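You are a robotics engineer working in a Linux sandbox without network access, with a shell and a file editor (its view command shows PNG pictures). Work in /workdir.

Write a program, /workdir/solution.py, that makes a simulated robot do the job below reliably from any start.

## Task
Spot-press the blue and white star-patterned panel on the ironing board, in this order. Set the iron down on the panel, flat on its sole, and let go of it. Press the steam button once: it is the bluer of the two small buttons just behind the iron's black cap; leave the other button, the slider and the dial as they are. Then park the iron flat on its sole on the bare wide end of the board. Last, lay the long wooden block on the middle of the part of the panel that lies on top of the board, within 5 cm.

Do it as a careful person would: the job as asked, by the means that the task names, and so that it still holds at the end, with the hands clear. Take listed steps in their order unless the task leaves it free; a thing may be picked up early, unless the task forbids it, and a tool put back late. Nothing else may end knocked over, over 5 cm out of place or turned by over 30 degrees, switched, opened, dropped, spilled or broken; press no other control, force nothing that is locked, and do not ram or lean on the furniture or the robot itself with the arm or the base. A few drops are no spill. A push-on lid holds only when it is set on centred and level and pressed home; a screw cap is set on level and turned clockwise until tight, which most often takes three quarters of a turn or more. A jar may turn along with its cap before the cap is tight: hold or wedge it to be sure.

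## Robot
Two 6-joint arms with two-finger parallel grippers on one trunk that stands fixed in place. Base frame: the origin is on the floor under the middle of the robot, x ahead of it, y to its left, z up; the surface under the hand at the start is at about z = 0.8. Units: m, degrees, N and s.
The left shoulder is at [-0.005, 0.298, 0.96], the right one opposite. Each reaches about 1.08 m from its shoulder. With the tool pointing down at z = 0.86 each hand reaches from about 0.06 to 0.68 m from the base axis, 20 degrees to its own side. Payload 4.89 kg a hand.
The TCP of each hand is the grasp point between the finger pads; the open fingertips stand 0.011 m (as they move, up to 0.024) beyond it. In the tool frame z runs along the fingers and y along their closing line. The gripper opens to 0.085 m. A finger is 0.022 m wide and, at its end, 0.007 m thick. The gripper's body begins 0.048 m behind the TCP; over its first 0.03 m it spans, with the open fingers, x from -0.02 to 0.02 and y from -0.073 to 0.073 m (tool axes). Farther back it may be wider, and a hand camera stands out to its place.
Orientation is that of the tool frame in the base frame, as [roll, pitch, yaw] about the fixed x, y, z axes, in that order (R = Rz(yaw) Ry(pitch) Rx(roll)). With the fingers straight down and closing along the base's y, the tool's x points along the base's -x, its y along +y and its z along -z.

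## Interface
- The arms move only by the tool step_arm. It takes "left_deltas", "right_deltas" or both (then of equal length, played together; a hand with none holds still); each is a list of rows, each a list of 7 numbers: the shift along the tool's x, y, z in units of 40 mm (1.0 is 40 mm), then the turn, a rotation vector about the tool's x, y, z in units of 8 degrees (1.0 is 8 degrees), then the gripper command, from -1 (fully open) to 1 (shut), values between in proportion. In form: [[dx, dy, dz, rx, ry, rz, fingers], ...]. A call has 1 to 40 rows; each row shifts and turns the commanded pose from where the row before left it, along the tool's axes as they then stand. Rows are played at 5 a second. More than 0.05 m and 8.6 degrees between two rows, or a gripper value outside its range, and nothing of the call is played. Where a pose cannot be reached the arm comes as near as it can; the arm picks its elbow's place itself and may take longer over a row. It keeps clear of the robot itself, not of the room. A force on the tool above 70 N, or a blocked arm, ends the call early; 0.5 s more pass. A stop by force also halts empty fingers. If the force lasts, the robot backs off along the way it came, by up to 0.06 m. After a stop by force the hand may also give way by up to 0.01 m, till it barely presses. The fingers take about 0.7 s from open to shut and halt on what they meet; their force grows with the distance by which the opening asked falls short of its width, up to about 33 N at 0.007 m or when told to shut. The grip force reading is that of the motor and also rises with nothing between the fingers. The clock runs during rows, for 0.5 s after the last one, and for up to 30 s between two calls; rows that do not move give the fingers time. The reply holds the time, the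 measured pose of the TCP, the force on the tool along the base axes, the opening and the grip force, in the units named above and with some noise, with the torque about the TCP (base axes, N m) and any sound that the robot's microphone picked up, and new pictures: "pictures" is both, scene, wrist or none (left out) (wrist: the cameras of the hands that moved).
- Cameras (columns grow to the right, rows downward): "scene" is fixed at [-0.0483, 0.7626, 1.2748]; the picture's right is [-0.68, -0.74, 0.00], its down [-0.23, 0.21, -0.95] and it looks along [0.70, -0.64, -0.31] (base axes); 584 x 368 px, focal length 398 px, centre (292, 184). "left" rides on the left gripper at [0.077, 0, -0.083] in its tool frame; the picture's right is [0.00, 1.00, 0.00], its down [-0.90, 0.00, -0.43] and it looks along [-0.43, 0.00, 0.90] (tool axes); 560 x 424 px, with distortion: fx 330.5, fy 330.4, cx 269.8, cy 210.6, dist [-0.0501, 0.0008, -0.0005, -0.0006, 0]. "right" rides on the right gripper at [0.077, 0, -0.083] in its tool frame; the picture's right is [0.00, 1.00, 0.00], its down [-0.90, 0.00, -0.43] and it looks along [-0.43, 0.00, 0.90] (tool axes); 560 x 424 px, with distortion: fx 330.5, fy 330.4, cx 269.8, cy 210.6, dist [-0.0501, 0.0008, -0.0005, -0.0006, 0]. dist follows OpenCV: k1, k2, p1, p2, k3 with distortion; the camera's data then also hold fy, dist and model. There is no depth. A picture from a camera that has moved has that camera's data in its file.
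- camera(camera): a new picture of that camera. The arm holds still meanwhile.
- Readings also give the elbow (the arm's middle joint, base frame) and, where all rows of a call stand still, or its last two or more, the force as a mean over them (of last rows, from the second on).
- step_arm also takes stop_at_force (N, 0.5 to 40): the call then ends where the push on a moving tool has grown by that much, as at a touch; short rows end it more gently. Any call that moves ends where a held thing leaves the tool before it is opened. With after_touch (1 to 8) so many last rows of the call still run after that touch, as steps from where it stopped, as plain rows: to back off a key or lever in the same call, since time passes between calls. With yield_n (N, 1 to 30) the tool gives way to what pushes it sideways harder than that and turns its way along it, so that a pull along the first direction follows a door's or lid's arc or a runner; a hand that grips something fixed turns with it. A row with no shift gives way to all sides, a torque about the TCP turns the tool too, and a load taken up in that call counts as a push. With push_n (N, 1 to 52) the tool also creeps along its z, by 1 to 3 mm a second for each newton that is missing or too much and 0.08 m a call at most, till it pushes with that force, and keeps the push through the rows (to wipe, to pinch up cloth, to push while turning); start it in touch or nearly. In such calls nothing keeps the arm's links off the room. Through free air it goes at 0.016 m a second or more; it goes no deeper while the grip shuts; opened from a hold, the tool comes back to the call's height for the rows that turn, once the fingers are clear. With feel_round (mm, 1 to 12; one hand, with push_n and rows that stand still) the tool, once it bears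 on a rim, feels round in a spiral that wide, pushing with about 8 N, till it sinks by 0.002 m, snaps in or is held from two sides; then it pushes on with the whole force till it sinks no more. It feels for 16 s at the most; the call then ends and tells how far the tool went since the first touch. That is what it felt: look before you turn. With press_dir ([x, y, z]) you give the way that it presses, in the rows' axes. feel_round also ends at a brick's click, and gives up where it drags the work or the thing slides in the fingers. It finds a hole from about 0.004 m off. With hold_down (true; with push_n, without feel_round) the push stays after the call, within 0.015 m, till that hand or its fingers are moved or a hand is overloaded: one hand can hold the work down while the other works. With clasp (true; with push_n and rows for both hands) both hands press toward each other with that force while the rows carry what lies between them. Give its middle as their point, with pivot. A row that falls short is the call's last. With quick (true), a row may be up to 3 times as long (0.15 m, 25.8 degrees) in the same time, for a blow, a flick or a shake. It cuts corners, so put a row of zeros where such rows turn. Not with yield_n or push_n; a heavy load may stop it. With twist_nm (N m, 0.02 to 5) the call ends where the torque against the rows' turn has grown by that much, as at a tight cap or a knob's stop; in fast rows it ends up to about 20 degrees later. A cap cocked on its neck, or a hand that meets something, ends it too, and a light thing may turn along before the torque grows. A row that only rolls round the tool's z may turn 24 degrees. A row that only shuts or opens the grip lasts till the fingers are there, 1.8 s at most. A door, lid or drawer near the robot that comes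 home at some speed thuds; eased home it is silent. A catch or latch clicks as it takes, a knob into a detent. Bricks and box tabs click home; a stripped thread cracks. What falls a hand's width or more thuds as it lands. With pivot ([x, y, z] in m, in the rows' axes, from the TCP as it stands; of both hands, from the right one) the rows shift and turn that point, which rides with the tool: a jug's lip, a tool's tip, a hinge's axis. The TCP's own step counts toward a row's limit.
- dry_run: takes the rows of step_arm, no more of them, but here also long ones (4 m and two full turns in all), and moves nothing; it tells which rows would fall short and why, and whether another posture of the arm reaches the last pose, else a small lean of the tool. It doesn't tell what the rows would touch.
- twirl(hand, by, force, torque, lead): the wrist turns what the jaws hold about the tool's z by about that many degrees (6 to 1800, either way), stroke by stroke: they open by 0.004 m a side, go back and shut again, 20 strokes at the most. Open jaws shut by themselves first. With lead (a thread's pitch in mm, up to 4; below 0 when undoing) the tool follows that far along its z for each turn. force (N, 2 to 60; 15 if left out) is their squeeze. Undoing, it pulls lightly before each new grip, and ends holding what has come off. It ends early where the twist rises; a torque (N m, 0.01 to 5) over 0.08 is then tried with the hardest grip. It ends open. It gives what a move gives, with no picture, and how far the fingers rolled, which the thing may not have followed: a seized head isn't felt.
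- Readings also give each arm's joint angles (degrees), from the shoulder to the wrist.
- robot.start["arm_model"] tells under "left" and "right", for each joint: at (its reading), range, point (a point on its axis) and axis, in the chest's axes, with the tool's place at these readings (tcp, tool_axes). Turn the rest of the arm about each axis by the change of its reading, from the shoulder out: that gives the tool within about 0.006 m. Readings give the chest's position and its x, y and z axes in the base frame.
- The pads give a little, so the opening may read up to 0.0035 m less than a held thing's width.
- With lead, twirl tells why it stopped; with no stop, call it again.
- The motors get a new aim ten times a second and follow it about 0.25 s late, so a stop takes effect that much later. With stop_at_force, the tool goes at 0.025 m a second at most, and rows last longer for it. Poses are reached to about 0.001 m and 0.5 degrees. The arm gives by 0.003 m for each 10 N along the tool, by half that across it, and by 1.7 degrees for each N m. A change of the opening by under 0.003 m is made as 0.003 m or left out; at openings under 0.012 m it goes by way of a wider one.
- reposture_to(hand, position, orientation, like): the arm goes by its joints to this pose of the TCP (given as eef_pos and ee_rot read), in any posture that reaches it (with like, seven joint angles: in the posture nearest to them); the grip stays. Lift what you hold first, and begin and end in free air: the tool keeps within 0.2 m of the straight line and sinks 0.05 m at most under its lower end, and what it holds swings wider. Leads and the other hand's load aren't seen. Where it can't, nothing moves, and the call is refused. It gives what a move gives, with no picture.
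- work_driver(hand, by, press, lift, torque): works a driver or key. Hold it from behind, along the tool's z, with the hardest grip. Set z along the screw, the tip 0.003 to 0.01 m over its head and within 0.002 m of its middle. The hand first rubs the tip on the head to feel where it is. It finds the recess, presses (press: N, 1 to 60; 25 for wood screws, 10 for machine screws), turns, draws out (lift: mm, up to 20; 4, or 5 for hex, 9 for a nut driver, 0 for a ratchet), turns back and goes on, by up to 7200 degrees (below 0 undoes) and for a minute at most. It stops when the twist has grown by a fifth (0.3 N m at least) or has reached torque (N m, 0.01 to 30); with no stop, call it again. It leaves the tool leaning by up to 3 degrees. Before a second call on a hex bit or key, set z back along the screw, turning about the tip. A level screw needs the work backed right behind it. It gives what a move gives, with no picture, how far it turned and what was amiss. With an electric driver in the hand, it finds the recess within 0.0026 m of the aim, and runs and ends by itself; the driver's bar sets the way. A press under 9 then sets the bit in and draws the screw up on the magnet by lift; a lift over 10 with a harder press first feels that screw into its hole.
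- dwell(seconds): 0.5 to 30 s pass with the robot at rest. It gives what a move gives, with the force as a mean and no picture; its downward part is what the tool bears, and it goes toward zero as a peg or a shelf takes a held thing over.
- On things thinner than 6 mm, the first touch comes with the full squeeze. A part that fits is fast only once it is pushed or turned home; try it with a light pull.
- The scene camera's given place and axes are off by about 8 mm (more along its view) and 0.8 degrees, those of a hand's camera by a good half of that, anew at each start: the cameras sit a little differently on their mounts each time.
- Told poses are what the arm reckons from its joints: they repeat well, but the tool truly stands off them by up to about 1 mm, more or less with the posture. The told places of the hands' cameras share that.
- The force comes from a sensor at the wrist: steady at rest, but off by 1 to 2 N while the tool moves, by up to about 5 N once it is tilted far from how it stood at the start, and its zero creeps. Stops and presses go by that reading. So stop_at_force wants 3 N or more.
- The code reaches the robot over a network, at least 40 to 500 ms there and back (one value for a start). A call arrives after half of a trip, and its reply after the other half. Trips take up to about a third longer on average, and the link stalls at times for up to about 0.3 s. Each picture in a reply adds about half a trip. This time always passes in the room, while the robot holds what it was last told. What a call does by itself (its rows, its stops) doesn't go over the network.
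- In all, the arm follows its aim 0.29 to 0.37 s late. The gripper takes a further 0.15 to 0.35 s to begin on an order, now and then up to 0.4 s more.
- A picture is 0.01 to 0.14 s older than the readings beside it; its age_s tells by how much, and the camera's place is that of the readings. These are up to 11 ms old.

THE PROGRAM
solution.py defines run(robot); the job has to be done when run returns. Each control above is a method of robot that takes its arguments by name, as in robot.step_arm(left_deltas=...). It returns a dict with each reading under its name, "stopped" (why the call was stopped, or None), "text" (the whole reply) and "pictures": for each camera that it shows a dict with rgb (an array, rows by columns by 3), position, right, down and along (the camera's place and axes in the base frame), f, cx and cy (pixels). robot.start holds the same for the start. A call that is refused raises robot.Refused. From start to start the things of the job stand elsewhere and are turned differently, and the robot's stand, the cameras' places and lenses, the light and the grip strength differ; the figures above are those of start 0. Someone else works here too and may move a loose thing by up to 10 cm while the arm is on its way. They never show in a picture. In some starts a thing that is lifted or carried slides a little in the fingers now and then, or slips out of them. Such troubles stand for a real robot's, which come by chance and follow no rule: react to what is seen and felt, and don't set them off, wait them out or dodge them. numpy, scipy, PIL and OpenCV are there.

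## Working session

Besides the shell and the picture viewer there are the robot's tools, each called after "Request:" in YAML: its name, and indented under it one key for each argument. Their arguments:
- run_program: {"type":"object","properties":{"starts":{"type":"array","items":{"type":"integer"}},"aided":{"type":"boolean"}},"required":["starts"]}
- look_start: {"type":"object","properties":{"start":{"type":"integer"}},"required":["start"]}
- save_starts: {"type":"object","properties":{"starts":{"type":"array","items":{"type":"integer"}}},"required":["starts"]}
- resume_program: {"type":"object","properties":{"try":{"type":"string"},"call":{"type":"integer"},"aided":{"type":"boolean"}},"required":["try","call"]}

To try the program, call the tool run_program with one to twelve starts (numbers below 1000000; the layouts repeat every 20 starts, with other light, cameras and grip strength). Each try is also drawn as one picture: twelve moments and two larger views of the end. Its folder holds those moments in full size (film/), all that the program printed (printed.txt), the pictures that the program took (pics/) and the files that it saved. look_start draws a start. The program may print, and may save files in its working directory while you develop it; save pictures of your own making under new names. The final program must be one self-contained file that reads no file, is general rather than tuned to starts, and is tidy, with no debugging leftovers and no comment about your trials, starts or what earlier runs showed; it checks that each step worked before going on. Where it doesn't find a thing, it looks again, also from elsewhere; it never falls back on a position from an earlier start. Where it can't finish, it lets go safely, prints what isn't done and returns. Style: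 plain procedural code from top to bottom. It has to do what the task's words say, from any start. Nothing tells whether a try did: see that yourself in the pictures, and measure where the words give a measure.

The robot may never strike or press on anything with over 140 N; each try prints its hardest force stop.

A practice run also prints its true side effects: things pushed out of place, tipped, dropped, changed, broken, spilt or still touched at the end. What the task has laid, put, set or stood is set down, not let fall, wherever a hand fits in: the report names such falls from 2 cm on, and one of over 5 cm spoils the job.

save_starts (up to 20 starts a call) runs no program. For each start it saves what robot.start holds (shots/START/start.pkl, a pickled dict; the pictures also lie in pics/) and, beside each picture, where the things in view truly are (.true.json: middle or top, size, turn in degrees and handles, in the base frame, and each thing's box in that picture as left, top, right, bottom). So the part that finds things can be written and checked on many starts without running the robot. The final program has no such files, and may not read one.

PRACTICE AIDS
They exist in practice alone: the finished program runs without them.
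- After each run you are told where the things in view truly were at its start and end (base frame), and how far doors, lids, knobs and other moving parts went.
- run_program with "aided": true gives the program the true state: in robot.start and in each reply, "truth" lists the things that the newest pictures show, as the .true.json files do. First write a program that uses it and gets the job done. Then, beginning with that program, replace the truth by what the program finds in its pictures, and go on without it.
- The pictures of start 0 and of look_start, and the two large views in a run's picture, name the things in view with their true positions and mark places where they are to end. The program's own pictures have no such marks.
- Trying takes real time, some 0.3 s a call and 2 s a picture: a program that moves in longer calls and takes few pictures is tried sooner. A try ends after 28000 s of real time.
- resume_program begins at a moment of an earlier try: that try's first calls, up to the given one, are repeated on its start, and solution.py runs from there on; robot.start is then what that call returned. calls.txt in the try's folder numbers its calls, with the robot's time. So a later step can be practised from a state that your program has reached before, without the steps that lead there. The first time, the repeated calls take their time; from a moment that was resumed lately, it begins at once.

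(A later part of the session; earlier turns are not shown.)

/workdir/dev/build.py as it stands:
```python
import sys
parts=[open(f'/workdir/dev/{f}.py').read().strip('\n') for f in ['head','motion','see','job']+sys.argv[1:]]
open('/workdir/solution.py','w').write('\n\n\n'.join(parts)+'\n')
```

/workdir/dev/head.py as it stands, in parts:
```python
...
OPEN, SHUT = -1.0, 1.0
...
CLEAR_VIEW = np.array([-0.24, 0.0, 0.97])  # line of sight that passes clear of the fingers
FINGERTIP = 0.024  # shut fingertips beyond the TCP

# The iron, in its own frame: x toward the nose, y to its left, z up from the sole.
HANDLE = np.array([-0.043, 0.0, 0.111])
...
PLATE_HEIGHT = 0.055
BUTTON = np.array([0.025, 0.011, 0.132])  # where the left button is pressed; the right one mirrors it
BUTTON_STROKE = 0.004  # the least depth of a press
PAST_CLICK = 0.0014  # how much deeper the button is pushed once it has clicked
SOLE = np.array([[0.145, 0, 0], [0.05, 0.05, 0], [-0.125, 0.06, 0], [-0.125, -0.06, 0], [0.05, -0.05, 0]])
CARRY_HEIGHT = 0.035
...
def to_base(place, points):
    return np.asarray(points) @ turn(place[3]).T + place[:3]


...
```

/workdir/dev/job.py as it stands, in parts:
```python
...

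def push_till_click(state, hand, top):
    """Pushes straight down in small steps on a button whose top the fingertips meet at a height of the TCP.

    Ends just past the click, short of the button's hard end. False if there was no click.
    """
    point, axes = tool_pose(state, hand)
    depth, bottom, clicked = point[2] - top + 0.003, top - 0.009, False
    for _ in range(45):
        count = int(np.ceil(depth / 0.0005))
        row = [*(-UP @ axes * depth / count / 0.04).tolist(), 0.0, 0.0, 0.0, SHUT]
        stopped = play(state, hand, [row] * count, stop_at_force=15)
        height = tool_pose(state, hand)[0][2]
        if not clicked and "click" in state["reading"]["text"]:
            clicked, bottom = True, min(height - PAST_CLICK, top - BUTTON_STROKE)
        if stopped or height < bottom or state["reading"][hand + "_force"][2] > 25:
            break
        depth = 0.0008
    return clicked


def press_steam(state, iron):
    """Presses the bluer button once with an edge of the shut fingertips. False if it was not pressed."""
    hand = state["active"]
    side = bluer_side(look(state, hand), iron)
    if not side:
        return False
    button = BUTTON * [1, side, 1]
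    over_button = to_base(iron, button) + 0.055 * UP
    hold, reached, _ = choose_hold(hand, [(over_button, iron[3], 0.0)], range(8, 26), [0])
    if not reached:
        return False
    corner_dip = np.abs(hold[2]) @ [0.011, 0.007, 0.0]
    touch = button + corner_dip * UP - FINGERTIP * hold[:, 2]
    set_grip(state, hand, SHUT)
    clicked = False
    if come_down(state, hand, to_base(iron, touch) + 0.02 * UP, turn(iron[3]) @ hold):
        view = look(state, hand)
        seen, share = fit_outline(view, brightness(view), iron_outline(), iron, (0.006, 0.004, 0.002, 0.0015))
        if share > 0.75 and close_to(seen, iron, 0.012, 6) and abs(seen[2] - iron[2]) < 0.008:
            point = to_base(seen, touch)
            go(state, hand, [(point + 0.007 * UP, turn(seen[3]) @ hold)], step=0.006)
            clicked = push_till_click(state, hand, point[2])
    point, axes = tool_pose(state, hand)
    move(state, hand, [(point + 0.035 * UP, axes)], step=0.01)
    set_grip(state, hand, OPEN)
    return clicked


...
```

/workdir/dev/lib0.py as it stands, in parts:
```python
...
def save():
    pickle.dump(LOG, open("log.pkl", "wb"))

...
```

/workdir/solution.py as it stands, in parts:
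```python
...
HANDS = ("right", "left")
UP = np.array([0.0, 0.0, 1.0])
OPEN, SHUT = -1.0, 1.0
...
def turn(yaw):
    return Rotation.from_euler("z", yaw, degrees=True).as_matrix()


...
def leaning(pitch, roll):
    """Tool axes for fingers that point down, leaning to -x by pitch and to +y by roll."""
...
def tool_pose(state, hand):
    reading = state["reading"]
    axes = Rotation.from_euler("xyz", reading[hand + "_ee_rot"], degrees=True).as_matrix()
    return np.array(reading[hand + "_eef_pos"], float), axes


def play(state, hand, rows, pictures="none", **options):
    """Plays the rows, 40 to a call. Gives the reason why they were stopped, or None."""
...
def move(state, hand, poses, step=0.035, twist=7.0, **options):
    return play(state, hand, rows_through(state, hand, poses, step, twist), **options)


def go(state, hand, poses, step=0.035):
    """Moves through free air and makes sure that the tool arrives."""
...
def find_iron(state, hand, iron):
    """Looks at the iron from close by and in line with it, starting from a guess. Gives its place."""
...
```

Request:
resume_program:
  try: "022_start72"
  call: 36
  aided: true

```text
start 72: the program ran to its end; ended at 102 s after 6 calls; force stops 1, the hardest at 70 N; side effects: burst key is still touched; picture: runs/023_start72/film.png
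truly, at the start (base frame, m): steam iron middle [0.929, -0.488, 0.993], turned -82.0 degrees; ironing board top [0.785, -0.02, 0.9], turned -81.0 degrees; steam burst button middle [0.942, -0.509, 1.026], slid to -0.0 (shut 0.0, open 0.005); ironing board wide end top [0.7, 0.39, 0.9], turned -81.0 degrees; wooden clapper middle [0.377, -0.156, 0.822], turned 98.0 degrees; cutting mat middle [0.622, 0.156, 0.801], turned -80.0 degrees
truly, at the end (base frame, m): steam iron middle [0.825, -0.047, 0.994], turned -162.0 degrees; ironing board top [0.785, -0.02, 0.9], turned -81.0 degrees; steam burst button middle [0.807, -0.063, 1.026], slid to 0.001 (shut 0.0, open 0.005); ironing board wide end top [0.7, 0.39, 0.9], turned -81.0 degrees; wooden clapper middle [0.377, -0.156, 0.822], turned 98.0 degrees; spray button middle [0.801, -0.045, 1.027], slid to -0.0 (shut 0.0, open 0.005); iron filler cap middle [0.765, -0.067, 1.028], turned -162.0 degrees; heat dial middle [0.85, -0.037, 0.966], turned to 0.0 degrees (shut 0.0, open 120.0); star pattern fabric panel middle [0.834, -0.017, 0.896], its own corners [[0.571, 0.176, 0.903], [0.668, -0.307, 0.901], [1.027, -0.223, 0.814], [0.966, 0.265, 0.848]], 87% lying open; cutting mat middle [0.622, 0.156, 0.801], turned -80.0 degrees
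truly, parts that move: steam burst button slides from 0 (shut) to 5 (open) mm: -0 at the start, -0 to 2.4 on the way, 1 at the end; heat dial turns from 0 (shut) to 120 (open) degrees: 0 at the start, 0 to 0 on the way, 0 at the end; spray button slides from 0 (shut) to 5 (open) mm: -0 at the start, -0 to -0 on the way, -0 at the end
0.7976, -0.0704, 1.0552]
right_ee_rot: [179.9, 8.0, -161.8]
right_force: [-3.0, -1.4, 4.8]
right_ft_torque: [-0.05, 0.0, 0.01]
right_opening: 0.0
right_finger_force: 32.9
right_joint angles: [15.8, 41.3, 0.0, 48.5, 97.8, 89.6, -2.4]
right_elbow: [0.3278, -0.3372, 1.279]
right joints allow a turn about the tool's z of: [170.0, -170.0]
chest position: [-0.0002, -0.0, 0.9601]
chest axes: [[1.0, 0.0, 0.0002], [0.0, 1.0, 0.0], [-0.0002, 0.0, 1.0]]
stops so far: 1, the hardest at 70 N
stopped in row 2 (right hand): the force on the tool passed its limit at 70 N (the readings are from after the stop); the commanded pose is now the measured one
101.3 [ 0.8009 -0.0692  1.0317] [-2.7, -1.4, 4.4] [-0.04, 0.02, -0.01] 0.0 32.8 False None [('steam burst button', 0.001, [[0.807, -0.063, 1.032]])]
[{'name': 'steam iron', 'centre': [0.825, -0.047, 0.994], 'size': [0.291, 0.123, 0.187], 'yaw': -162.0, 'tilt': 0, 'foot_top_z': [0.901, 1.088], 'handles': [[0.865, -0.034, 1.012]]}, {'name': 'ironing board', 'top': [0.785, -0.02, 0.9], 'size': [0.54, 0.4], 'yaw': -81.0}, {'name': 'steam burst button', 'centre': [0.807, -0.063, 1.026], 'handles': [[0.807, -0.063, 1.032]], 'moves': 'slides', 'axis': [0.0, 0.0, -1.0], 'now': 0.001, 'shut_open': [0.0, 0.005]}, {'name': 'ironing board wide end', 'top': [0.7, 0.39, 0.9], 'size': [0.25, 0.34], 'yaw': -81.0}, {'name': 'wooden clapper', 'centre': [0.377, -0.156, 0.822], 'size': [0.2, 0.056, 0.044], 'yaw': 98.0, 'tilt':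 0, 'foot_top_z': [0.8, 0.844]}, {'name': 'spray button', 'centre': [0.801, -0.045, 1.027], 'handles': [[0.801, -0.045, 1.032]], 'moves': 'slides', 'axis': [0.0, 0.0, -1.0], 'now': -0.0, 'shut_open': [0.0, 0.005]}, {'name': 'iron filler cap', 'centre': [0.765, -0.067, 1.028], 'size': [0.043, 0.042, 0.009], 'yaw': -162.0, 'tilt': 0, 'foot_top_z': [1.024, 1.033]}, {'name': 'heat dial', 'centre': [0.85, -0.037, 0.966], 'handles': [[0.871, -0.014, 0.966]], 'moves': 'turns', 'axis': [0.0, 0.0, 1.0], 'pivot': [0.848, -0.039, 0.961], 'now': 0.0, 'shut_open': [0.0, 120.0]}, {'name': 'star pattern fabric panel', 'centre': [0.834, -0.017, 0.896], 'corners': [[1.027, -0.232, 0.89], [0.966, 0.265, 0.848], [0.571, 0.176, 0.903], [0.668, -0.307, 0.901]], 'top_z': 0.908, 'own_corners': [[0.571, 0.176, 0.903], [0.668, -0.307, 0.901], [1.027, -0.223, 0.814], [0.966, 0.265, 0.848]], 'lies_open': 0.87}, {'name': 'cutting mat', 'centre': [0.622, 0.156, 0.801], 'size': [0.4, 0.28, 0.003], 'yaw': -80.0, 'tilt': 0, 'foot_top_z': [0.8, 0.803]}]
```

```bash
cd /workdir/dev; cp v022.py ../solution.py; head -12 ../runs/023_start72/printed.txt | cut -c1-330; ls ../runs/023_start72/pics; ls ../runs/023_start72/film
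```

```text
93.0 [ 0.8018 -0.0689  1.0319] [-0.6, 0.2, 4.1] [-0.08, -0.06, -0.01] 0.0 33.1 False None [('steam burst button', 0.0006, [[0.805, -0.065, 1.031]])]
94.4 [ 0.8018 -0.069   1.0314] [-1.0, 0.0, 4.7] [-0.06, -0.11, 0.0] 0.0 32.7 False None [('steam burst button', 0.001, [[0.805, -0.065, 1.031]])]
95.8 [ 0.8016 -0.0688  1.031 ] [-0.9, 0.0, 4.7] [-0.05, -0.08, 0.0] 0.0 32.6 False None [('steam burst button', 0.0012, [[0.805, -0.065, 1.031]])]
97.2 [ 0.8019 -0.0687  1.0302] [-0.9, -0.2, 5.5] [-0.05, -0.03, 0.0] 0.0 33.1 True None [('steam burst button', 0.002, [[0.805, -0.065, 1.03]])]
98.6 [ 0.8017 -0.069   1.03  ] [0.7, 0.8, 6.0] [-0.03, -0.11, 0.0] 0.0 32.2 False None [('steam burst button', 0.0024, [[0.805, -0.065, 1.029]])]
100.1 [ 0.8008 -0.0693  1.0314] [-3.0, -1.4, 4.8] [-0.05, 0.0, 0.01] 0.0 32.9 False stopped in row 2 (right hand): the force on the tool passed its limit at 70 N (the readings are from after the stop); the commanded pose is now the measured one [('steam burst button', 0.0012, [[0.807, -0.063, 1.031]])]
clock: 100.1
left_eef_pos: [0.4192, 0.5026, 1.2794]
left_ee_rot: [-179.8, 0.3, -179.7]
left_force: [-0.2, 0.1, 0.4]
left_ft_torque: [-0.01, -0.03, -0.01]
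left_opening: 0.0853
057_right.json
057_right.png
057_scene.json
057_scene.png
00_0s.png
01_6s.png
02_18s.png
03_25s.png
04_38s.png
05_51s.png
06_65s.png
07_71s.png
08_82s.png
09_90s.png
10_101s.png
11_102s.png
```

```bash
cd /workdir/runs; cut -c1-170 016_start44/printed.txt | head -70; echo; sed -n '/^def run(robot)/,$p' 019_start58/solution.py | awk '/^def run/{n++} n==2' | head -50; cut -c1-120 019_start58/printed.txt | head -30
```

```text
(0.022, 0.011) [ 8.18700e-01 -5.02000e-02  9.02400e-01  1.98943e+02] True [4] 8 dz [2.7, 3.5] [-1.6, -1.0, 6.7] 
(0.019, 0.011) [ 8.186000e-01 -4.930000e-02  9.024000e-01  1.983467e+02] True [3] 7 dz [2.7, 3.5] [-3.8, -0.3, 7.0] 
(0.025, 0.011) [ 8.187000e-01 -4.880000e-02  9.024000e-01  1.981384e+02] True [3] 7 dz [2.9, 3.4] [-0.2, 0.5, 6.3] 
(0.022, 0.009) [ 8.183000e-01 -4.850000e-02  9.024000e-01  1.977881e+02] True [4] 9 dz [3.1, 3.9] [-2.4, -1.0, 6.9] 
(0.022, 0.013) [ 8.190000e-01 -4.800000e-02  9.024000e-01  1.974456e+02] True [4] 8 dz [2.4, 3.3] [-1.6, 0.1, 6.4] 
(0.025, 0.009) [ 8.194000e-01 -4.730000e-02  9.023000e-01  1.968142e+02] True [2] 6 dz [2.1, 2.6] [-2.4, -0.2, 6.1] 
(0.019, 0.009) [ 8.196000e-01 -4.660000e-02  9.024000e-01  1.963924e+02] True [2] 4 dz [1.0, -0.6] [-2.7, 0.0, 4.0]  the force on the tool passed its limit at 70 N (t
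(0.028, 0.011) [ 8.197000e-01 -4.610000e-02  9.026000e-01  1.958526e+02] True [2] 5 dz [1.5, 2.5] [-0.7, 0.5, 5.3] 
(0.022, 0.011) [ 8.207000e-01 -4.520000e-02  9.028000e-01  1.956489e+02] True [4] 8 dz [3.6, 4.2] [-1.3, 0.6, 6.3] 
(0.019, 0.011) [ 8.205000e-01 -4.520000e-02  9.025000e-01  1.955727e+02] True [4] 8 dz [3.4, 3.9] [-0.5, 0.4, 6.5] 
(0.025, 0.011) [ 8.208000e-01 -4.510000e-02  9.025000e-01  1.956216e+02] True [4] 9 dz [3.4, 4.4] [-2.1, 0.2, 7.3] 
(0.022, 0.009) [ 8.208000e-01 -4.520000e-02  9.029000e-01  1.955922e+02] True [3] 7 dz [2.6, 3.4] [-0.3, 0.5, 6.8] 
(0.022, 0.013) [ 8.208000e-01 -4.510000e-02  9.027000e-01  1.956514e+02] True [4] 9 dz [3.7, 4.6] [0.4, 0.0, 7.1] 
(0.025, 0.009) [ 8.206000e-01 -4.520000e-02  9.027000e-01  1.956109e+02] True [4] 9 dz [3.8, 4.3] [-0.7, 0.1, 6.7] 
(0.019, 0.009) [ 8.207000e-01 -4.500000e-02  9.026000e-01  1.955838e+02] True [3] 7 dz [2.5, 3.8] [0.1, 0.5, 7.0] 
(0.028, 0.011) [ 8.207000e-01 -4.520000e-02  9.027000e-01  1.956521e+02] True [3] 8 dz [3.4, 3.7] [0.3, 0.3, 6.2] 

def run(robot):
    state = {"robot": robot, "reading": robot.start, "active": "right", "board": None, "board_z": 0.9,
        "grip": {hand: OPEN for hand in HANDS}, "cameras": {hand: {"share": 0.0} for hand in HANDS}}
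    rng = np.random.default_rng(1)
    hand = "right"
    set_grip(state, hand, SHUT)
    truth = robot.start["truth"]
    for name, pitch, roll, bx, by in [("flat", 0, 0, 0.003, 0.0), ("face8", 8, 0, 0.003, 0.0), ("edge10", 10, 0, -0.005, 0.0), ("edge15", 15, 0, -0.005, 0.0), ("corner", 12, 8, -0.005, -0.003)]:
        res = []
        for k in range(24):
            T = {t["name"]: t for t in truth}
            yaw = T["steam iron"]["yaw"]; top = np.array(T["steam burst button"]["handles"][0])
            hold = leaning(pitch, roll); axes = turn(yaw) @ hold
            tip = top + turn(yaw) @ [bx + rng.uniform(-0.0015, 0.0015), by + rng.uniform(-0.0015, 0.0015), np.abs(hold[2]) @ [0.011, 0.007, 0.0]]
            point = tip - 0.024 * axes[:, 2]
            if k == 0:
                go(state, hand, [(point + 0.04 * UP, axes)], step=0.02)
            go(state, hand, [(point + 0.005 * UP, axes)], step=0.006)
            depth, clicks, spike = 0.006, [], 0
            for _ in range(14):
                count = int(np.ceil(depth / 0.0005))
                st = play(state, hand, [[*(-UP @ axes * depth / count / 0.04).tolist(), 0.0, 0.0, 0.0, SHUT]] * count, stop_at_force=15)
                d = 1000 * (point[2] - tool_pose(state, hand)[0][2]); F = np.array(state["reading"]["right_force"]) @ turn(yaw)
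                clicks += [round(d, 1)] * state["reading"]["text"].count("click")
                if st: spike = 1 + ("limit" in st)
                if st or d > 4.4: break
                depth = 0.0008
            move(state, hand, [(point + 0.008 * UP, axes)], step=0.006, pictures="wrist")
            clicks += ["up"] * state["reading"]["text"].count("click")
            truth = state["reading"]["truth"]
            res.append(f"{','.join(map(str, clicks))}{['', 'S', 'SPIKE'][spike]}/{np.hypot(*F[:2]):.0f}")
        print(name, " ".join(res), T["steam iron"]["centre"], yaw)
flat 0.5/1 3.6/0 3.1/3 3.0/1 3.2/1 3.8/1 2.9/0 3.1/0 2.9/1 3.7/1 3.0/1 3.2/1 3.2/1 3.0/1 3.1/1 2.9/0 3.1/1 4.1/1 3.1/1 3
face8 3.7/0 4.0/1 3.4/1 3.2/1 3.3/1 3.5/1 3.6/1 3.4/0 3.6/1 3.0/0 3.9/1 3.2/0 3.6/2 3.7/0 3.6/2 3.4/1 3.6/1 3.5/1 3.6/1 
edge10 3.1/1 3.6/1 3.8/2 3.7/2 2.9/2 3.7/1 3.9/1 3.8/1 2.9/1 3.4/1 4.0/1 4.1/2 3.6/1 3.2/2 3.4/1 3.2/1 3.2/2 3.7/2 3.2/2
edge15 3.9/1 3.9/1 4.1/1 3.5/2 3.1/2 3.2/2 3.2/2 2.9/2 3.5/1 3.6/1 3.5/2 3.7/1 3.6/2 3.4/2 3.3/1 3.7/2 3.5/1 3.4/2 3.7/1
corner 4.2/1 4.7/2 4.2/2 3.4/3 3.7/2 4.3/2 3.5/2 3.9SPIKE/3 3.4/2 4.3/2 4.0/3 4.5/2 4.3/2 4.3/2 4.1/2 5.0/1 4.6/1 4.4/1 
```

```bash
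cd /workdir/runs; python - <<'EOF'
from PIL import Image
a=Image.open('022_start72/pics/044_right.png'); b=Image.open('023_start72/pics/057_right.png'); c=Image.open('022_start72/pics/037_right.png')
print(a.size)
W=Image.new('RGB',(1500,600))
for i,im in enumerate((c,a,b)):
    W.paste(im.crop((170,100,370,340)).resize((500,600),Image.LANCZOS),(500*i,0))
W.save('/workdir/dev/btn.png')
EOF
```

```text
(560, 424)
```

View /workdir/dev/btn.png

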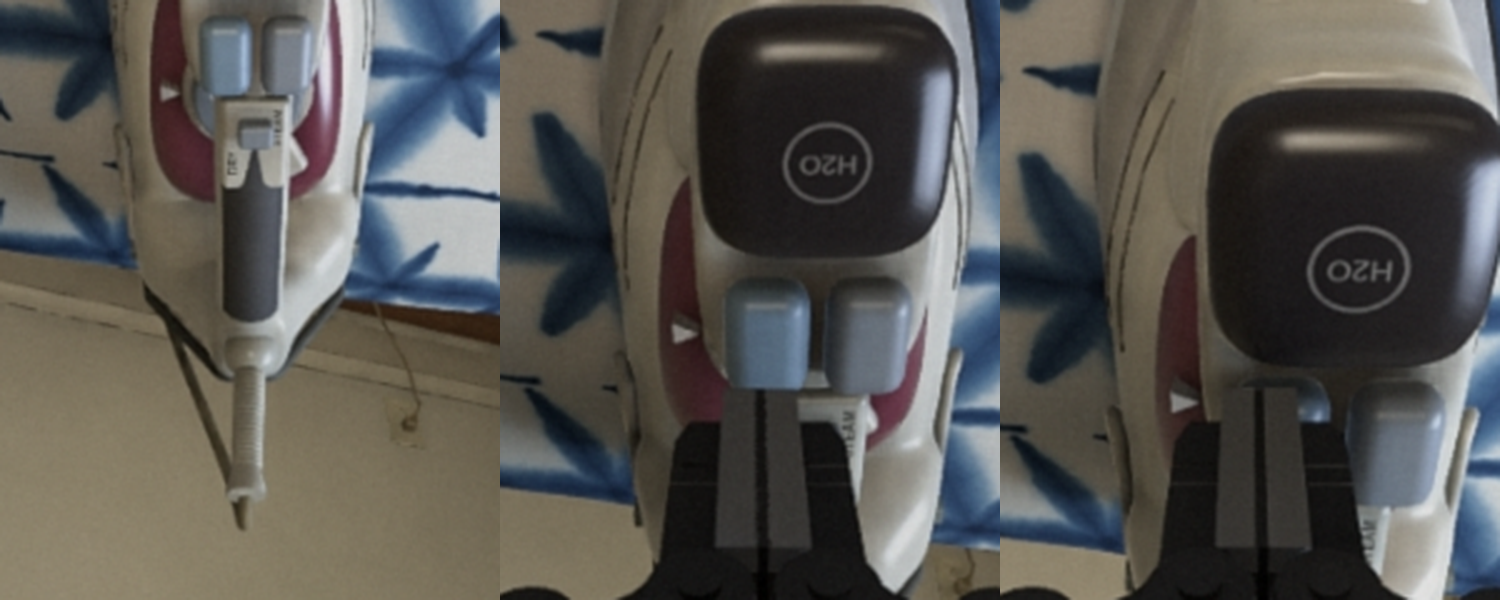

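```bash
cd /workdir/dev; cat > exp.py <<'EOF'
def run(robot):
    state = {"robot": robot, "reading": robot.start, "active": "right", "board": None, "board_z": 0.9,
        "grip": {hand: SHUT for hand in HANDS}, "cameras": {hand: {"share": 0.0} for hand in HANDS}}
    rng = np.random.default_rng(2)
    hand = "right"
    def T():
        return {t["name"]: t for t in state["reading"]["truth"]}
    def travel_mm():
        return round(1000 * T()["steam burst button"]["now"], 1)
    for name, pitch, bx, by, dyaw in [("face8", 8, 0.0045, 0.002, 0), ("edge12", 12, -0.006, 0.001, 0), ("edge18", 18, -0.008, 0.001, 0), ("edge12y", 12, -0.006, 0.001, 12)]:
        res = []
        for k in range(30):
            yaw = T()["steam iron"]["yaw"]; top = np.array(T()["steam burst button"]["handles"][0])
            hold = leaning(pitch, 0); axes = turn(yaw + dyaw + rng.uniform(-1, 1)) @ hold
            tip = top + turn(yaw) @ [bx + rng.uniform(-0.0015, 0.0015), by + rng.uniform(-0.0015, 0.0015), np.abs(hold[2]) @ [0.011, 0.007, 0.0]]
            point = tip - 0.024 * axes[:, 2]
            if k == 0:
                go(state, hand, [(point + 0.03 * UP, axes)], step=0.02)
            go(state, hand, [(point + 0.007 * UP, axes)], step=0.006)
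            out = ""
            st = move(state, hand, [(point - 0.005 * UP, axes)], step=0.0015, stop_at_force=15)
            out += f"{travel_mm()}" + "c" * state["reading"]["text"].count("click") + ("[DOWN" + ("SPIKE]" if "limit" in st else "stop]") if st else "")
            if not st:
                wiggle = [[*(s * UP @ axes * 0.0002 / 0.04).tolist(), 0.0, 0.0, 0.0, SHUT] for s in (1, -1) * 10]
                st = play(state, hand, wiggle)
                out += "C" * state["reading"]["text"].count("click") + ("[HOLDSPIKE]" if st else "")
            st = move(state, hand, [(point + 0.008 * UP, axes)], step=0.006)
            out += "U" * state["reading"]["text"].count("click") + ("[UPSPIKE]" if st else "")
            res.append(out)
        print(name, " ".join(res), T()["steam iron"]["centre"], yaw)
EOF
python build.py exp; python -m py_compile ../solution.py && echo ok
```

```text
ok
```

Request:
resume_program:
  try: "022_start72"
  call: 33
  aided: true

```text
start 72: the program ran to its end; ended at 1335 s after 484 calls; force stops 0; side effects: none; picture: runs/024_start72/film.png
truly, at the start (base frame, m): steam iron middle [0.929, -0.488, 0.993], turned -82.0 degrees; ironing board top [0.785, -0.02, 0.9], turned -81.0 degrees; steam burst button middle [0.942, -0.509, 1.026], slid to -0.0 (shut 0.0, open 0.005); ironing board wide end top [0.7, 0.39, 0.9], turned -81.0 degrees; wooden clapper middle [0.377, -0.156, 0.822], turned 98.0 degrees; cutting mat middle [0.622, 0.156, 0.801], turned -80.0 degrees
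truly, at the end (base frame, m): steam iron middle [0.824, -0.047, 0.995], turned -162.0 degrees; ironing board top [0.785, -0.02, 0.9], turned -81.0 degrees; steam burst button middle [0.806, -0.063, 1.027], slid to -0.0 (shut 0.0, open 0.005); ironing board wide end top [0.7, 0.39, 0.9], turned -81.0 degrees; wooden clapper middle [0.377, -0.156, 0.822], turned 98.0 degrees; spray button middle [0.8, -0.045, 1.027], slid to -0.0 (shut 0.0, open 0.005); iron filler cap middle [0.764, -0.067, 1.029], turned -162.0 degrees; heat dial middle [0.85, -0.037, 0.966], turned to -0.0 degrees (shut 0.0, open 120.0); star pattern fabric panel middle [0.834, -0.017, 0.896], its own corners [[0.571, 0.176, 0.903], [0.668, -0.307, 0.901], [1.027, -0.223, 0.814], [0.966, 0.265, 0.848]], 87% lying open; cutting mat middle [0.622, 0.156, 0.801], turned -80.0 degrees
truly, parts that move: steam burst button slides from 0 (shut) to 5 (open) mm: -0 at the start, -0 to 2.5 on the way, -0 at the end; heat dial turns from 0 (shut) to 120 (open) degrees: 0 at the start, 0 to 0 on the way, -0 at the end; spray button slides from 0 (shut) to 5 (open) mm: -0 at the start, -0 to -0 on the way, -0 at the end
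face8 1.8 1.2 1.6 1.8 1.8 1.2 2.5c 1.5 2.1c 2.3c 1.1 1.8 1.2 1.8c 1.9 1.5 0.6 1.5 1.0 0.9 1.7 1.5 1.2 1.5 1.1 1.2 1.7 1.7 1.1 1.0 [0.824, -0.047, 0.995] -162.0
edge12 1.5 1.4 1.3 1.7 1.4 1.5 1.0 0.9 1.5 1.0 1.4 1.2 1.5 1.8 1.4 1.5 1.3 1.5 1.4 1.0 1.6 1.3 1.4 0.9 1.6 1.7 1.3 1.5 0.9 1.6 [0.824, -0.047, 0.995] -162.0
edge18 1.7 1.5 1.7 1.5 1.2 1.3 1.9 1.4 1.6 1.5 1.9 1.6 1.6 1.6 1.4 1.5 1.7 2.0 1.6 1.7 1.4 1.6 1.6 1.6 1.1 1.5 1.5 1.6 1.5 1.4 [0.824, -0.047, 0.995] -162.0
edge12y 1.6 1.2 1.3 1.5 1.2 1.1 1.3 2.1c 1.1 1.5 0.9 1.2 1.6 1.6 1.0 1.2 1.8 0.8 0.9 0.9 0.9 1.7 1.7 0.7 1.7 0.8 1.4 1.6 1.6 1.6 [0.824, -0.047, 0.995] -162.0
```

```bash
cd /workdir/dev; cp v022.py ../solution.py
```

```text
(no output)
```

```bash
cd /workdir/dev; sed -i 's/point - 0.005 \* UP, axes)\], step=0.0015/point - 0.0095 * UP, axes)], step=0.0015/; s/for k in range(30)/for k in range(22)/' exp.py; grep -n "0.0095\|range(22)" exp.py; python build.py exp; python -m py_compile ../solution.py && echo ok
```

```text
12:        for k in range(22):
21:            st = move(state, hand, [(point - 0.0095 * UP, axes)], step=0.0015, stop_at_force=15)
ok
```

Request:
resume_program:
  try: "022_start72"
  call: 33
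  aided: true

```text
start 72: the program ran to its end; ended at 1063 s after 353 calls; force stops 3, the hardest at 70 N; side effects: none; picture: runs/025_start72/film.png
truly, at the start (base frame, m): steam iron middle [0.929, -0.488, 0.993], turned -82.0 degrees; ironing board top [0.785, -0.02, 0.9], turned -81.0 degrees; steam burst button middle [0.942, -0.509, 1.026], slid to -0.0 (shut 0.0, open 0.005); ironing board wide end top [0.7, 0.39, 0.9], turned -81.0 degrees; wooden clapper middle [0.377, -0.156, 0.822], turned 98.0 degrees; cutting mat middle [0.622, 0.156, 0.801], turned -80.0 degrees
truly, at the end (base frame, m): steam iron middle [0.884, 0.005, 0.994], turned 168.0 degrees; ironing board top [0.785, -0.02, 0.9], turned -81.0 degrees; steam burst button middle [0.86, 0.0, 1.027], slid to -0.0 (shut 0.0, open 0.005); ironing board wide end top [0.7, 0.39, 0.9], turned -81.0 degrees; wooden clapper middle [0.377, -0.156, 0.822], turned 98.0 degrees; spray button middle [0.864, 0.019, 1.027], slid to -0.0 (shut 0.0, open 0.005); iron filler cap middle [0.822, 0.018, 1.028], turned 168.0 degrees; heat dial middle [0.912, 0.001, 0.966], turned to 0.0 degrees (shut 0.0, open 120.0); star pattern fabric panel middle [0.834, -0.017, 0.896], its own corners [[0.571, 0.176, 0.903], [0.668, -0.307, 0.901], [1.027, -0.223, 0.814], [0.966, 0.265, 0.848]], 87% lying open; cutting mat middle [0.622, 0.156, 0.801], turned -80.0 degrees
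truly, parts that move: steam burst button slides from 0 (shut) to 5 (open) mm: -0 at the start, -0 to 5 on the way, -0 at the end; spray button slides from 0 (shut) to 5 (open) mm: -0 at the start, -0 to -0 on the way, -0 at the end; heat dial turns from 0 (shut) to 120 (open) degrees: 0 at the start, 0 to 0 on the way, 0 at the end
face8 4.7c 4.6c 5.0c 4.5c 4.2c 4.3c 4.6c 4.6c 4.5c 4.9c 4.4c 4.4c 4.6c 4.8c 4.4c 4.6c 4.4c 4.3c 4.8c 4.3c 4.2c 5.0c [0.844, -0.031, 0.994] -169.0
edge12 4.5c 5.0c 5.0c 4.3c 5.0c 4.4c 4.1c 4.5c 4.7c 5.0c 4.8c 5.0c 4.5c 4.5c 4.9c 4.8c 4.6c 4.7c 5.0c 5.0c 5.0c 5.0c [0.856, -0.019, 0.994] -178.0
edge18 5.0c 4.6c 5.0c 4.5c 4.6c 4.8c 4.6c 4.9c 4.6c 4.7c 4.4c 4.6c 4.2c 4.3c 4.1c 4.8c 4.1c 4.7c 4.5c 4.6c 4.2c 5.0c [0.867, -0.008, 0.994] 175.0
edge12y 4.9c 4.6c 3.9c 4.6c 4.7c 4.8c 4.7c 4.6c 4.6c 5.0c 5.0c 0.7c[DOWNSPIKE] 4.6c 4.5c 4.6c 0.4c[DOWNSPIKE] 4.0c 5.0c 1.1c[DOWNSPIKE] 4.8c 5.0c 4.9c [0.884, 0.005, 0.994] 168.0
```

```bash
cd /workdir/dev; cp v022.py ../solution.py
```

```text
(no output)
```

```bash
cd /workdir/dev; python - <<'EOF'
s=open('head.py').read()
old=s[s.index('BUTTON = np.array'):s.index('SOLE = np.array')]
s=s.replace(old,'''BUTTON = np.array([0.025, 0.010, 0.132])  # where the left button is pressed; the right one mirrors it
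PRESS_DEPTH = 0.0095  # the button's travel, and what the arm and the padded board give under the push
''')
s=s.replace('''FINGERTIP = 0.024  # shut fingertips beyond the TCP
''','''FINGERTIP = 0.024  # shut fingertips beyond the TCP
FINGER_EDGE = np.array([0.011, 0.0, FINGERTIP])  # their edge on the camera's side
''')
open('head.py','w').write(s)
s=open('job.py').read()
old=s[s.index('def push_till_click'):s.index('def press_steam')]
s=s.replace(old,'''def push_till_click(state, hand, point, axes):
    """Pushes a button home in one stroke from the pose at which the fingertips meet it.

    Goes on deeper only while there has been no click. False if there was none.
    """
    for depth in (PRESS_DEPTH, 0.005, 0.005):
        stopped = move(state, hand, [(point - depth * UP, axes)], step=0.0015, stop_at_force=15)
        clicked = "click" in state["reading"]["text"]
        if clicked or stopped:
            break
        point = tool_pose(state, hand)[0]
    return clicked


''')
s=s.replace("range(8, 26), [0])\n    if not reached","range(15, 28), [0])\n    if not reached")
s=s.replace('''    corner_dip = np.abs(hold[2]) @ [0.011, 0.007, 0.0]
    touch = button + corner_dip * UP - FINGERTIP * hold[:, 2]
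''','''    touch = button - hold @ FINGER_EDGE
''')
s=s.replace('''            point = to_base(seen, touch)
            go(state, hand, [(point + 0.007 * UP, turn(seen[3]) @ hold)], step=0.006)
            clicked = push_till_click(state, hand, point[2])
''','''            point, axes = to_base(seen, touch), turn(seen[3]) @ hold
            go(state, hand, [(point + 0.007 * UP, axes)], step=0.006)
            clicked = push_till_click(state, hand, point, axes)
''')
open('job.py','w').write(s)
EOF
sed -n '/^def push_till_click/,/^# -----.* the block/p' job.py; grep -n "PAST_CLICK\|BUTTON_STROKE" *.py | grep -v "^v0\|_truth\|^t[0-9]"
cat > exp.py <<'EOF'
def run(robot):
    state = {"robot": robot, "reading": robot.start, "active": "right", "board": None, "board_z": 0.9,
        "grip": {hand: OPEN for hand in HANDS}, "cameras": {hand: {"share": 0.0} for hand in HANDS}}
    t = [t for t in robot.start["truth"] if t["name"] == "steam iron"][0]
    iron = np.array([*t["centre"][:2], 0.9, t["yaw"]])
    real_fit = fit_outline
    for _ in range(5):
        iron = find_iron(state, "right", iron)
        t = [t for t in state["reading"]["truth"] if t["name"] == "steam burst button"][0]
        n = len(LOG)
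        shares = []
        def spy_fit(*a, **k):
            out = real_fit(*a, **k); shares.append(round(float(out[1]), 2)); return out
        globals()["fit_outline"] = spy_fit
        ok = press_steam(state, iron)
        globals()["fit_outline"] = real_fit
        print(ok, "share", shares[-1:], "clicks", sum(r["text"].count("click") for _, r in LOG[n:]))
        for r in [r for t_, r in LOG[n:] if "push_till" in t_]:
            p, A = np.array(r["right_eef_pos"]), Rotation.from_euler("xyz", r["right_ee_rot"], degrees=True).as_matrix()
            now = [q["now"] for q in r["truth"] if q["name"] == "steam burst button"]
            print("   edge", np.round(1000 * (p + A @ FINGER_EDGE - t["handles"][0]) @ turn(iron[3]), 1), "F", np.round(np.array(r["right_force"]) @ turn(iron[3]), 1), now, r["right_ee_rot"], (r["stopped"] or "")[30:80])
EOF
python build.py exp tail; python -m py_compile ../solution.py && echo ok
```

```text
def push_till_click(state, hand, point, axes):
    """Pushes a button home in one stroke from the pose at which the fingertips meet it.

    Goes on deeper only while there has been no click. False if there was none.
    """
    for depth in (PRESS_DEPTH, 0.005, 0.005):
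        stopped = move(state, hand, [(point - depth * UP, axes)], step=0.0015, stop_at_force=15)
        clicked = "click" in state["reading"]["text"]
        if clicked or stopped:
            break
        point = tool_pose(state, hand)[0]
    return clicked


def press_steam(state, iron):
    """Presses the bluer button once with an edge of the shut fingertips. False if it was not pressed."""
    hand = state["active"]
    side = bluer_side(look(state, hand), iron)
    if not side:
        return False
    button = BUTTON * [1, side, 1]
    over_button = to_base(iron, button) + 0.055 * UP
    hold, reached, _ = choose_hold(hand, [(over_button, iron[3], 0.0)], range(15, 28), [0])
    if not reached:
        return False
    touch = button - hold @ FINGER_EDGE
    set_grip(state, hand, SHUT)
    clicked = False
    if come_down(state, hand, to_base(iron, touch) + 0.02 * UP, turn(iron[3]) @ hold):
        view = look(state, hand)
        seen, share = fit_outline(view, brightness(view), iron_outline(), iron, (0.006, 0.004, 0.002, 0.0015))
        if share > 0.75 and close_to(seen, iron, 0.012, 6) and abs(seen[2] - iron[2]) < 0.008:
            point, axes = to_base(seen, touch), turn(seen[3]) @ hold
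            go(state, hand, [(point + 0.007 * UP, axes)], step=0.006)
            clicked = push_till_click(state, hand, point, axes)
    point, axes = tool_pose(state, hand)
    move(state, hand, [(point + 0.035 * UP, axes)], step=0.01)
    set_grip(state, hand, OPEN)
    return clicked


# ---------------------------------------------------------------- the block
ok
```

Request:
resume_program:
  try: "022_start72"
  call: 26
  aided: true

```text
start 72: the program ran to its end; ended at 203 s after 65 calls; force stops 0; side effects: none; picture: runs/026_start72/film.png
truly, at the start (base frame, m): steam iron middle [0.929, -0.488, 0.993], turned -82.0 degrees; ironing board top [0.785, -0.02, 0.9], turned -81.0 degrees; steam burst button middle [0.942, -0.509, 1.026], slid to -0.0 (shut 0.0, open 0.005); ironing board wide end top [0.7, 0.39, 0.9], turned -81.0 degrees; wooden clapper middle [0.377, -0.156, 0.822], turned 98.0 degrees; cutting mat middle [0.622, 0.156, 0.801], turned -80.0 degrees
truly, at the end (base frame, m): steam iron middle [0.824, -0.046, 0.994], turned -163.0 degrees; ironing board top [0.785, -0.02, 0.9], turned -81.0 degrees; steam burst button middle [0.806, -0.062, 1.027], slid to -0.0 (shut 0.0, open 0.005); ironing board wide end top [0.7, 0.39, 0.9], turned -81.0 degrees; wooden clapper middle [0.377, -0.156, 0.822], turned 98.0 degrees; steam slider middle [0.828, -0.045, 1.031], slid to 0.012 (shut 0.0, open 0.012); spray button middle [0.8, -0.044, 1.027], slid to -0.0 (shut 0.0, open 0.005); iron filler cap middle [0.764, -0.065, 1.028], turned -163.0 degrees; heat dial middle [0.85, -0.037, 0.966], turned to 0.0 degrees (shut 0.0, open 120.0); star pattern fabric panel middle [0.834, -0.017, 0.896], its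 own corners [[0.571, 0.176, 0.903], [0.668, -0.307, 0.901], [1.027, -0.223, 0.814], [0.966, 0.265, 0.848]], 87% lying open; cutting mat middle [0.622, 0.156, 0.801], turned -80.0 degrees
truly, parts that move: steam burst button slides from 0 (shut) to 5 (open) mm: -0 at the start, -0 to 4.3 on the way, -0 at the end; heat dial turns from 0 (shut) to 120 (open) degrees: 0 at the start, 0 to 0 on the way, 0 at the end; steam slider slides from 0 (shut) to 12 (open) mm: 12 at the start, 12 to 12 on the way, 12 at the end; spray button slides from 0 (shut) to 5 (open) mm: -0 at the start, -0 to -0 on the way, -0 at the end
True share [0.89] clicks 1
   edge [ 3.5  0.4 -4.6] F [ 1.5 -0.1  7.4] [0.0039] [-179.8, 15.5, -161.2] 
True share [0.89] clicks 1
   edge [ 5.2  0.7 -4.8] F [2.8 0.3 7.8] [0.0043] [180.0, 15.0, -161.4] 
True share [0.92] clicks 1
   edge [ 3.6  0.8 -3.5] F [-0.1 -0.5  5.8] [0.0032] [179.9, 15.1, -161.9] 
True share [0.89] clicks 1
   edge [ 4.2  0.1 -3.7] F [ 0.3 -0.2  6.6] [0.0035] [-179.6, 15.2, -161.9] 
True share [0.89] clicks 1
   edge [ 4.8 -0.1 -3.8] F [1.1 0.5 6.7] [0.0033] [179.9, 15.2, -162.2]
```

Request:
resume_program:
  try: "022_start74"
  call: 25
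  aided: true

```text
start 74: the program ran to its end; ended at 196 s after 65 calls; force stops 0; side effects: none; picture: runs/027_start74/film.png
truly, at the start (base frame, m): steam iron middle [0.89, -0.463, 0.993], turned -86.0 degrees; ironing board top [0.785, -0.07, 0.9], turned -81.0 degrees; steam burst button middle [0.902, -0.485, 1.026], slid to -0.0 (shut 0.0, open 0.005); ironing board wide end top [0.7, 0.34, 0.9], turned -81.0 degrees; wooden clapper middle [0.341, -0.176, 0.822], turned 46.0 degrees
truly, at the end (base frame, m): steam iron middle [0.818, -0.048, 0.994], turned -163.0 degrees; ironing board top [0.785, -0.07, 0.9], turned -81.0 degrees; steam burst button middle [0.8, -0.064, 1.027], slid to -0.0 (shut 0.0, open 0.005); ironing board wide end top [0.7, 0.34, 0.9], turned -81.0 degrees; wooden clapper middle [0.341, -0.176, 0.822], turned 46.0 degrees; steam slider middle [0.822, -0.047, 1.031], slid to 0.012 (shut 0.0, open 0.012); spray button middle [0.794, -0.045, 1.027], slid to -0.0 (shut 0.0, open 0.005); iron filler cap middle [0.758, -0.066, 1.028], turned -163.0 degrees; heat dial middle [0.844, -0.038, 0.966], turned to 0.0 degrees (shut 0.0, open 120.0); star pattern fabric panel middle [0.834, -0.068, 0.896], its own corners [[0.571, 0.126, 0.903], [0.668, -0.357, 0.901], [1.029, -0.274, 0.815], [0.966, 0.214, 0.848]], 87% lying open; cutting mat middle [0.622, 0.106, 0.801], turned -80.0 degrees
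truly, parts that move: steam burst button slides from 0 (shut) to 5 (open) mm: -0 at the start, -0 to 4.2 on the way, -0 at the end; steam slider slides from 0 (shut) to 12 (open) mm: 12 at the start, 12 to 12 on the way, 12 at the end; spray button slides from 0 (shut) to 5 (open) mm: -0 at the start, -0 to -0 on the way, -0 at the end; heat dial turns from 0 (shut) to 120 (open) degrees: 0 at the start, 0 to 0 on the way, 0 at the end
True share [0.9] clicks 1
   edge [ 3.3  0.4 -4.2] F [0.3 0.7 6.8] [0.0042] [179.7, 14.9, -161.4] 
True share [0.95] clicks 1
   edge [ 3.6  0.1 -4. ] F [-0.2  0.3  6.4] [0.0036] [180.0, 15.3, -161.4] 
True share [0.98] clicks 1
   edge [ 3.  1. -4.] F [-1.7  0.5  6.2] [0.0038] [-179.9, 14.8, -162.4] 
True share [0.92] clicks 1
   edge [ 3.7 -0.6 -4. ] F [-0.9  0.2  6.2] [0.0037] [180.0, 14.9, -162.4] 
True share [0.9] clicks 1
   edge [ 4.1  0.7 -3.8] F [-0.7  0.3  5.9] [0.0036] [-179.7, 14.9, -162.3]
```

```bash
cd /workdir/dev; python build.py; python -m py_compile ../solution.py && echo rebuilt
```

```text
rebuilt
```

```bash
cd /workdir/dev; sed -i 's/^PRESS_DEPTH = 0.0095/PRESS_DEPTH = 0.0105/' head.py; python build.py; python -m py_compile ../solution.py && cp ../solution.py v028.py; grep -n "PRESS_DEPTH" ../solution.py; grep -c "LOG\|pickle\|truth" ../solution.py; grep -c "^def run" ../solution.py
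```

```text
35:PRESS_DEPTH = 0.0105  # the button's travel, and what the arm and the padded board give under the push
750:    for depth in (PRESS_DEPTH, 0.005, 0.005):
0
1
```

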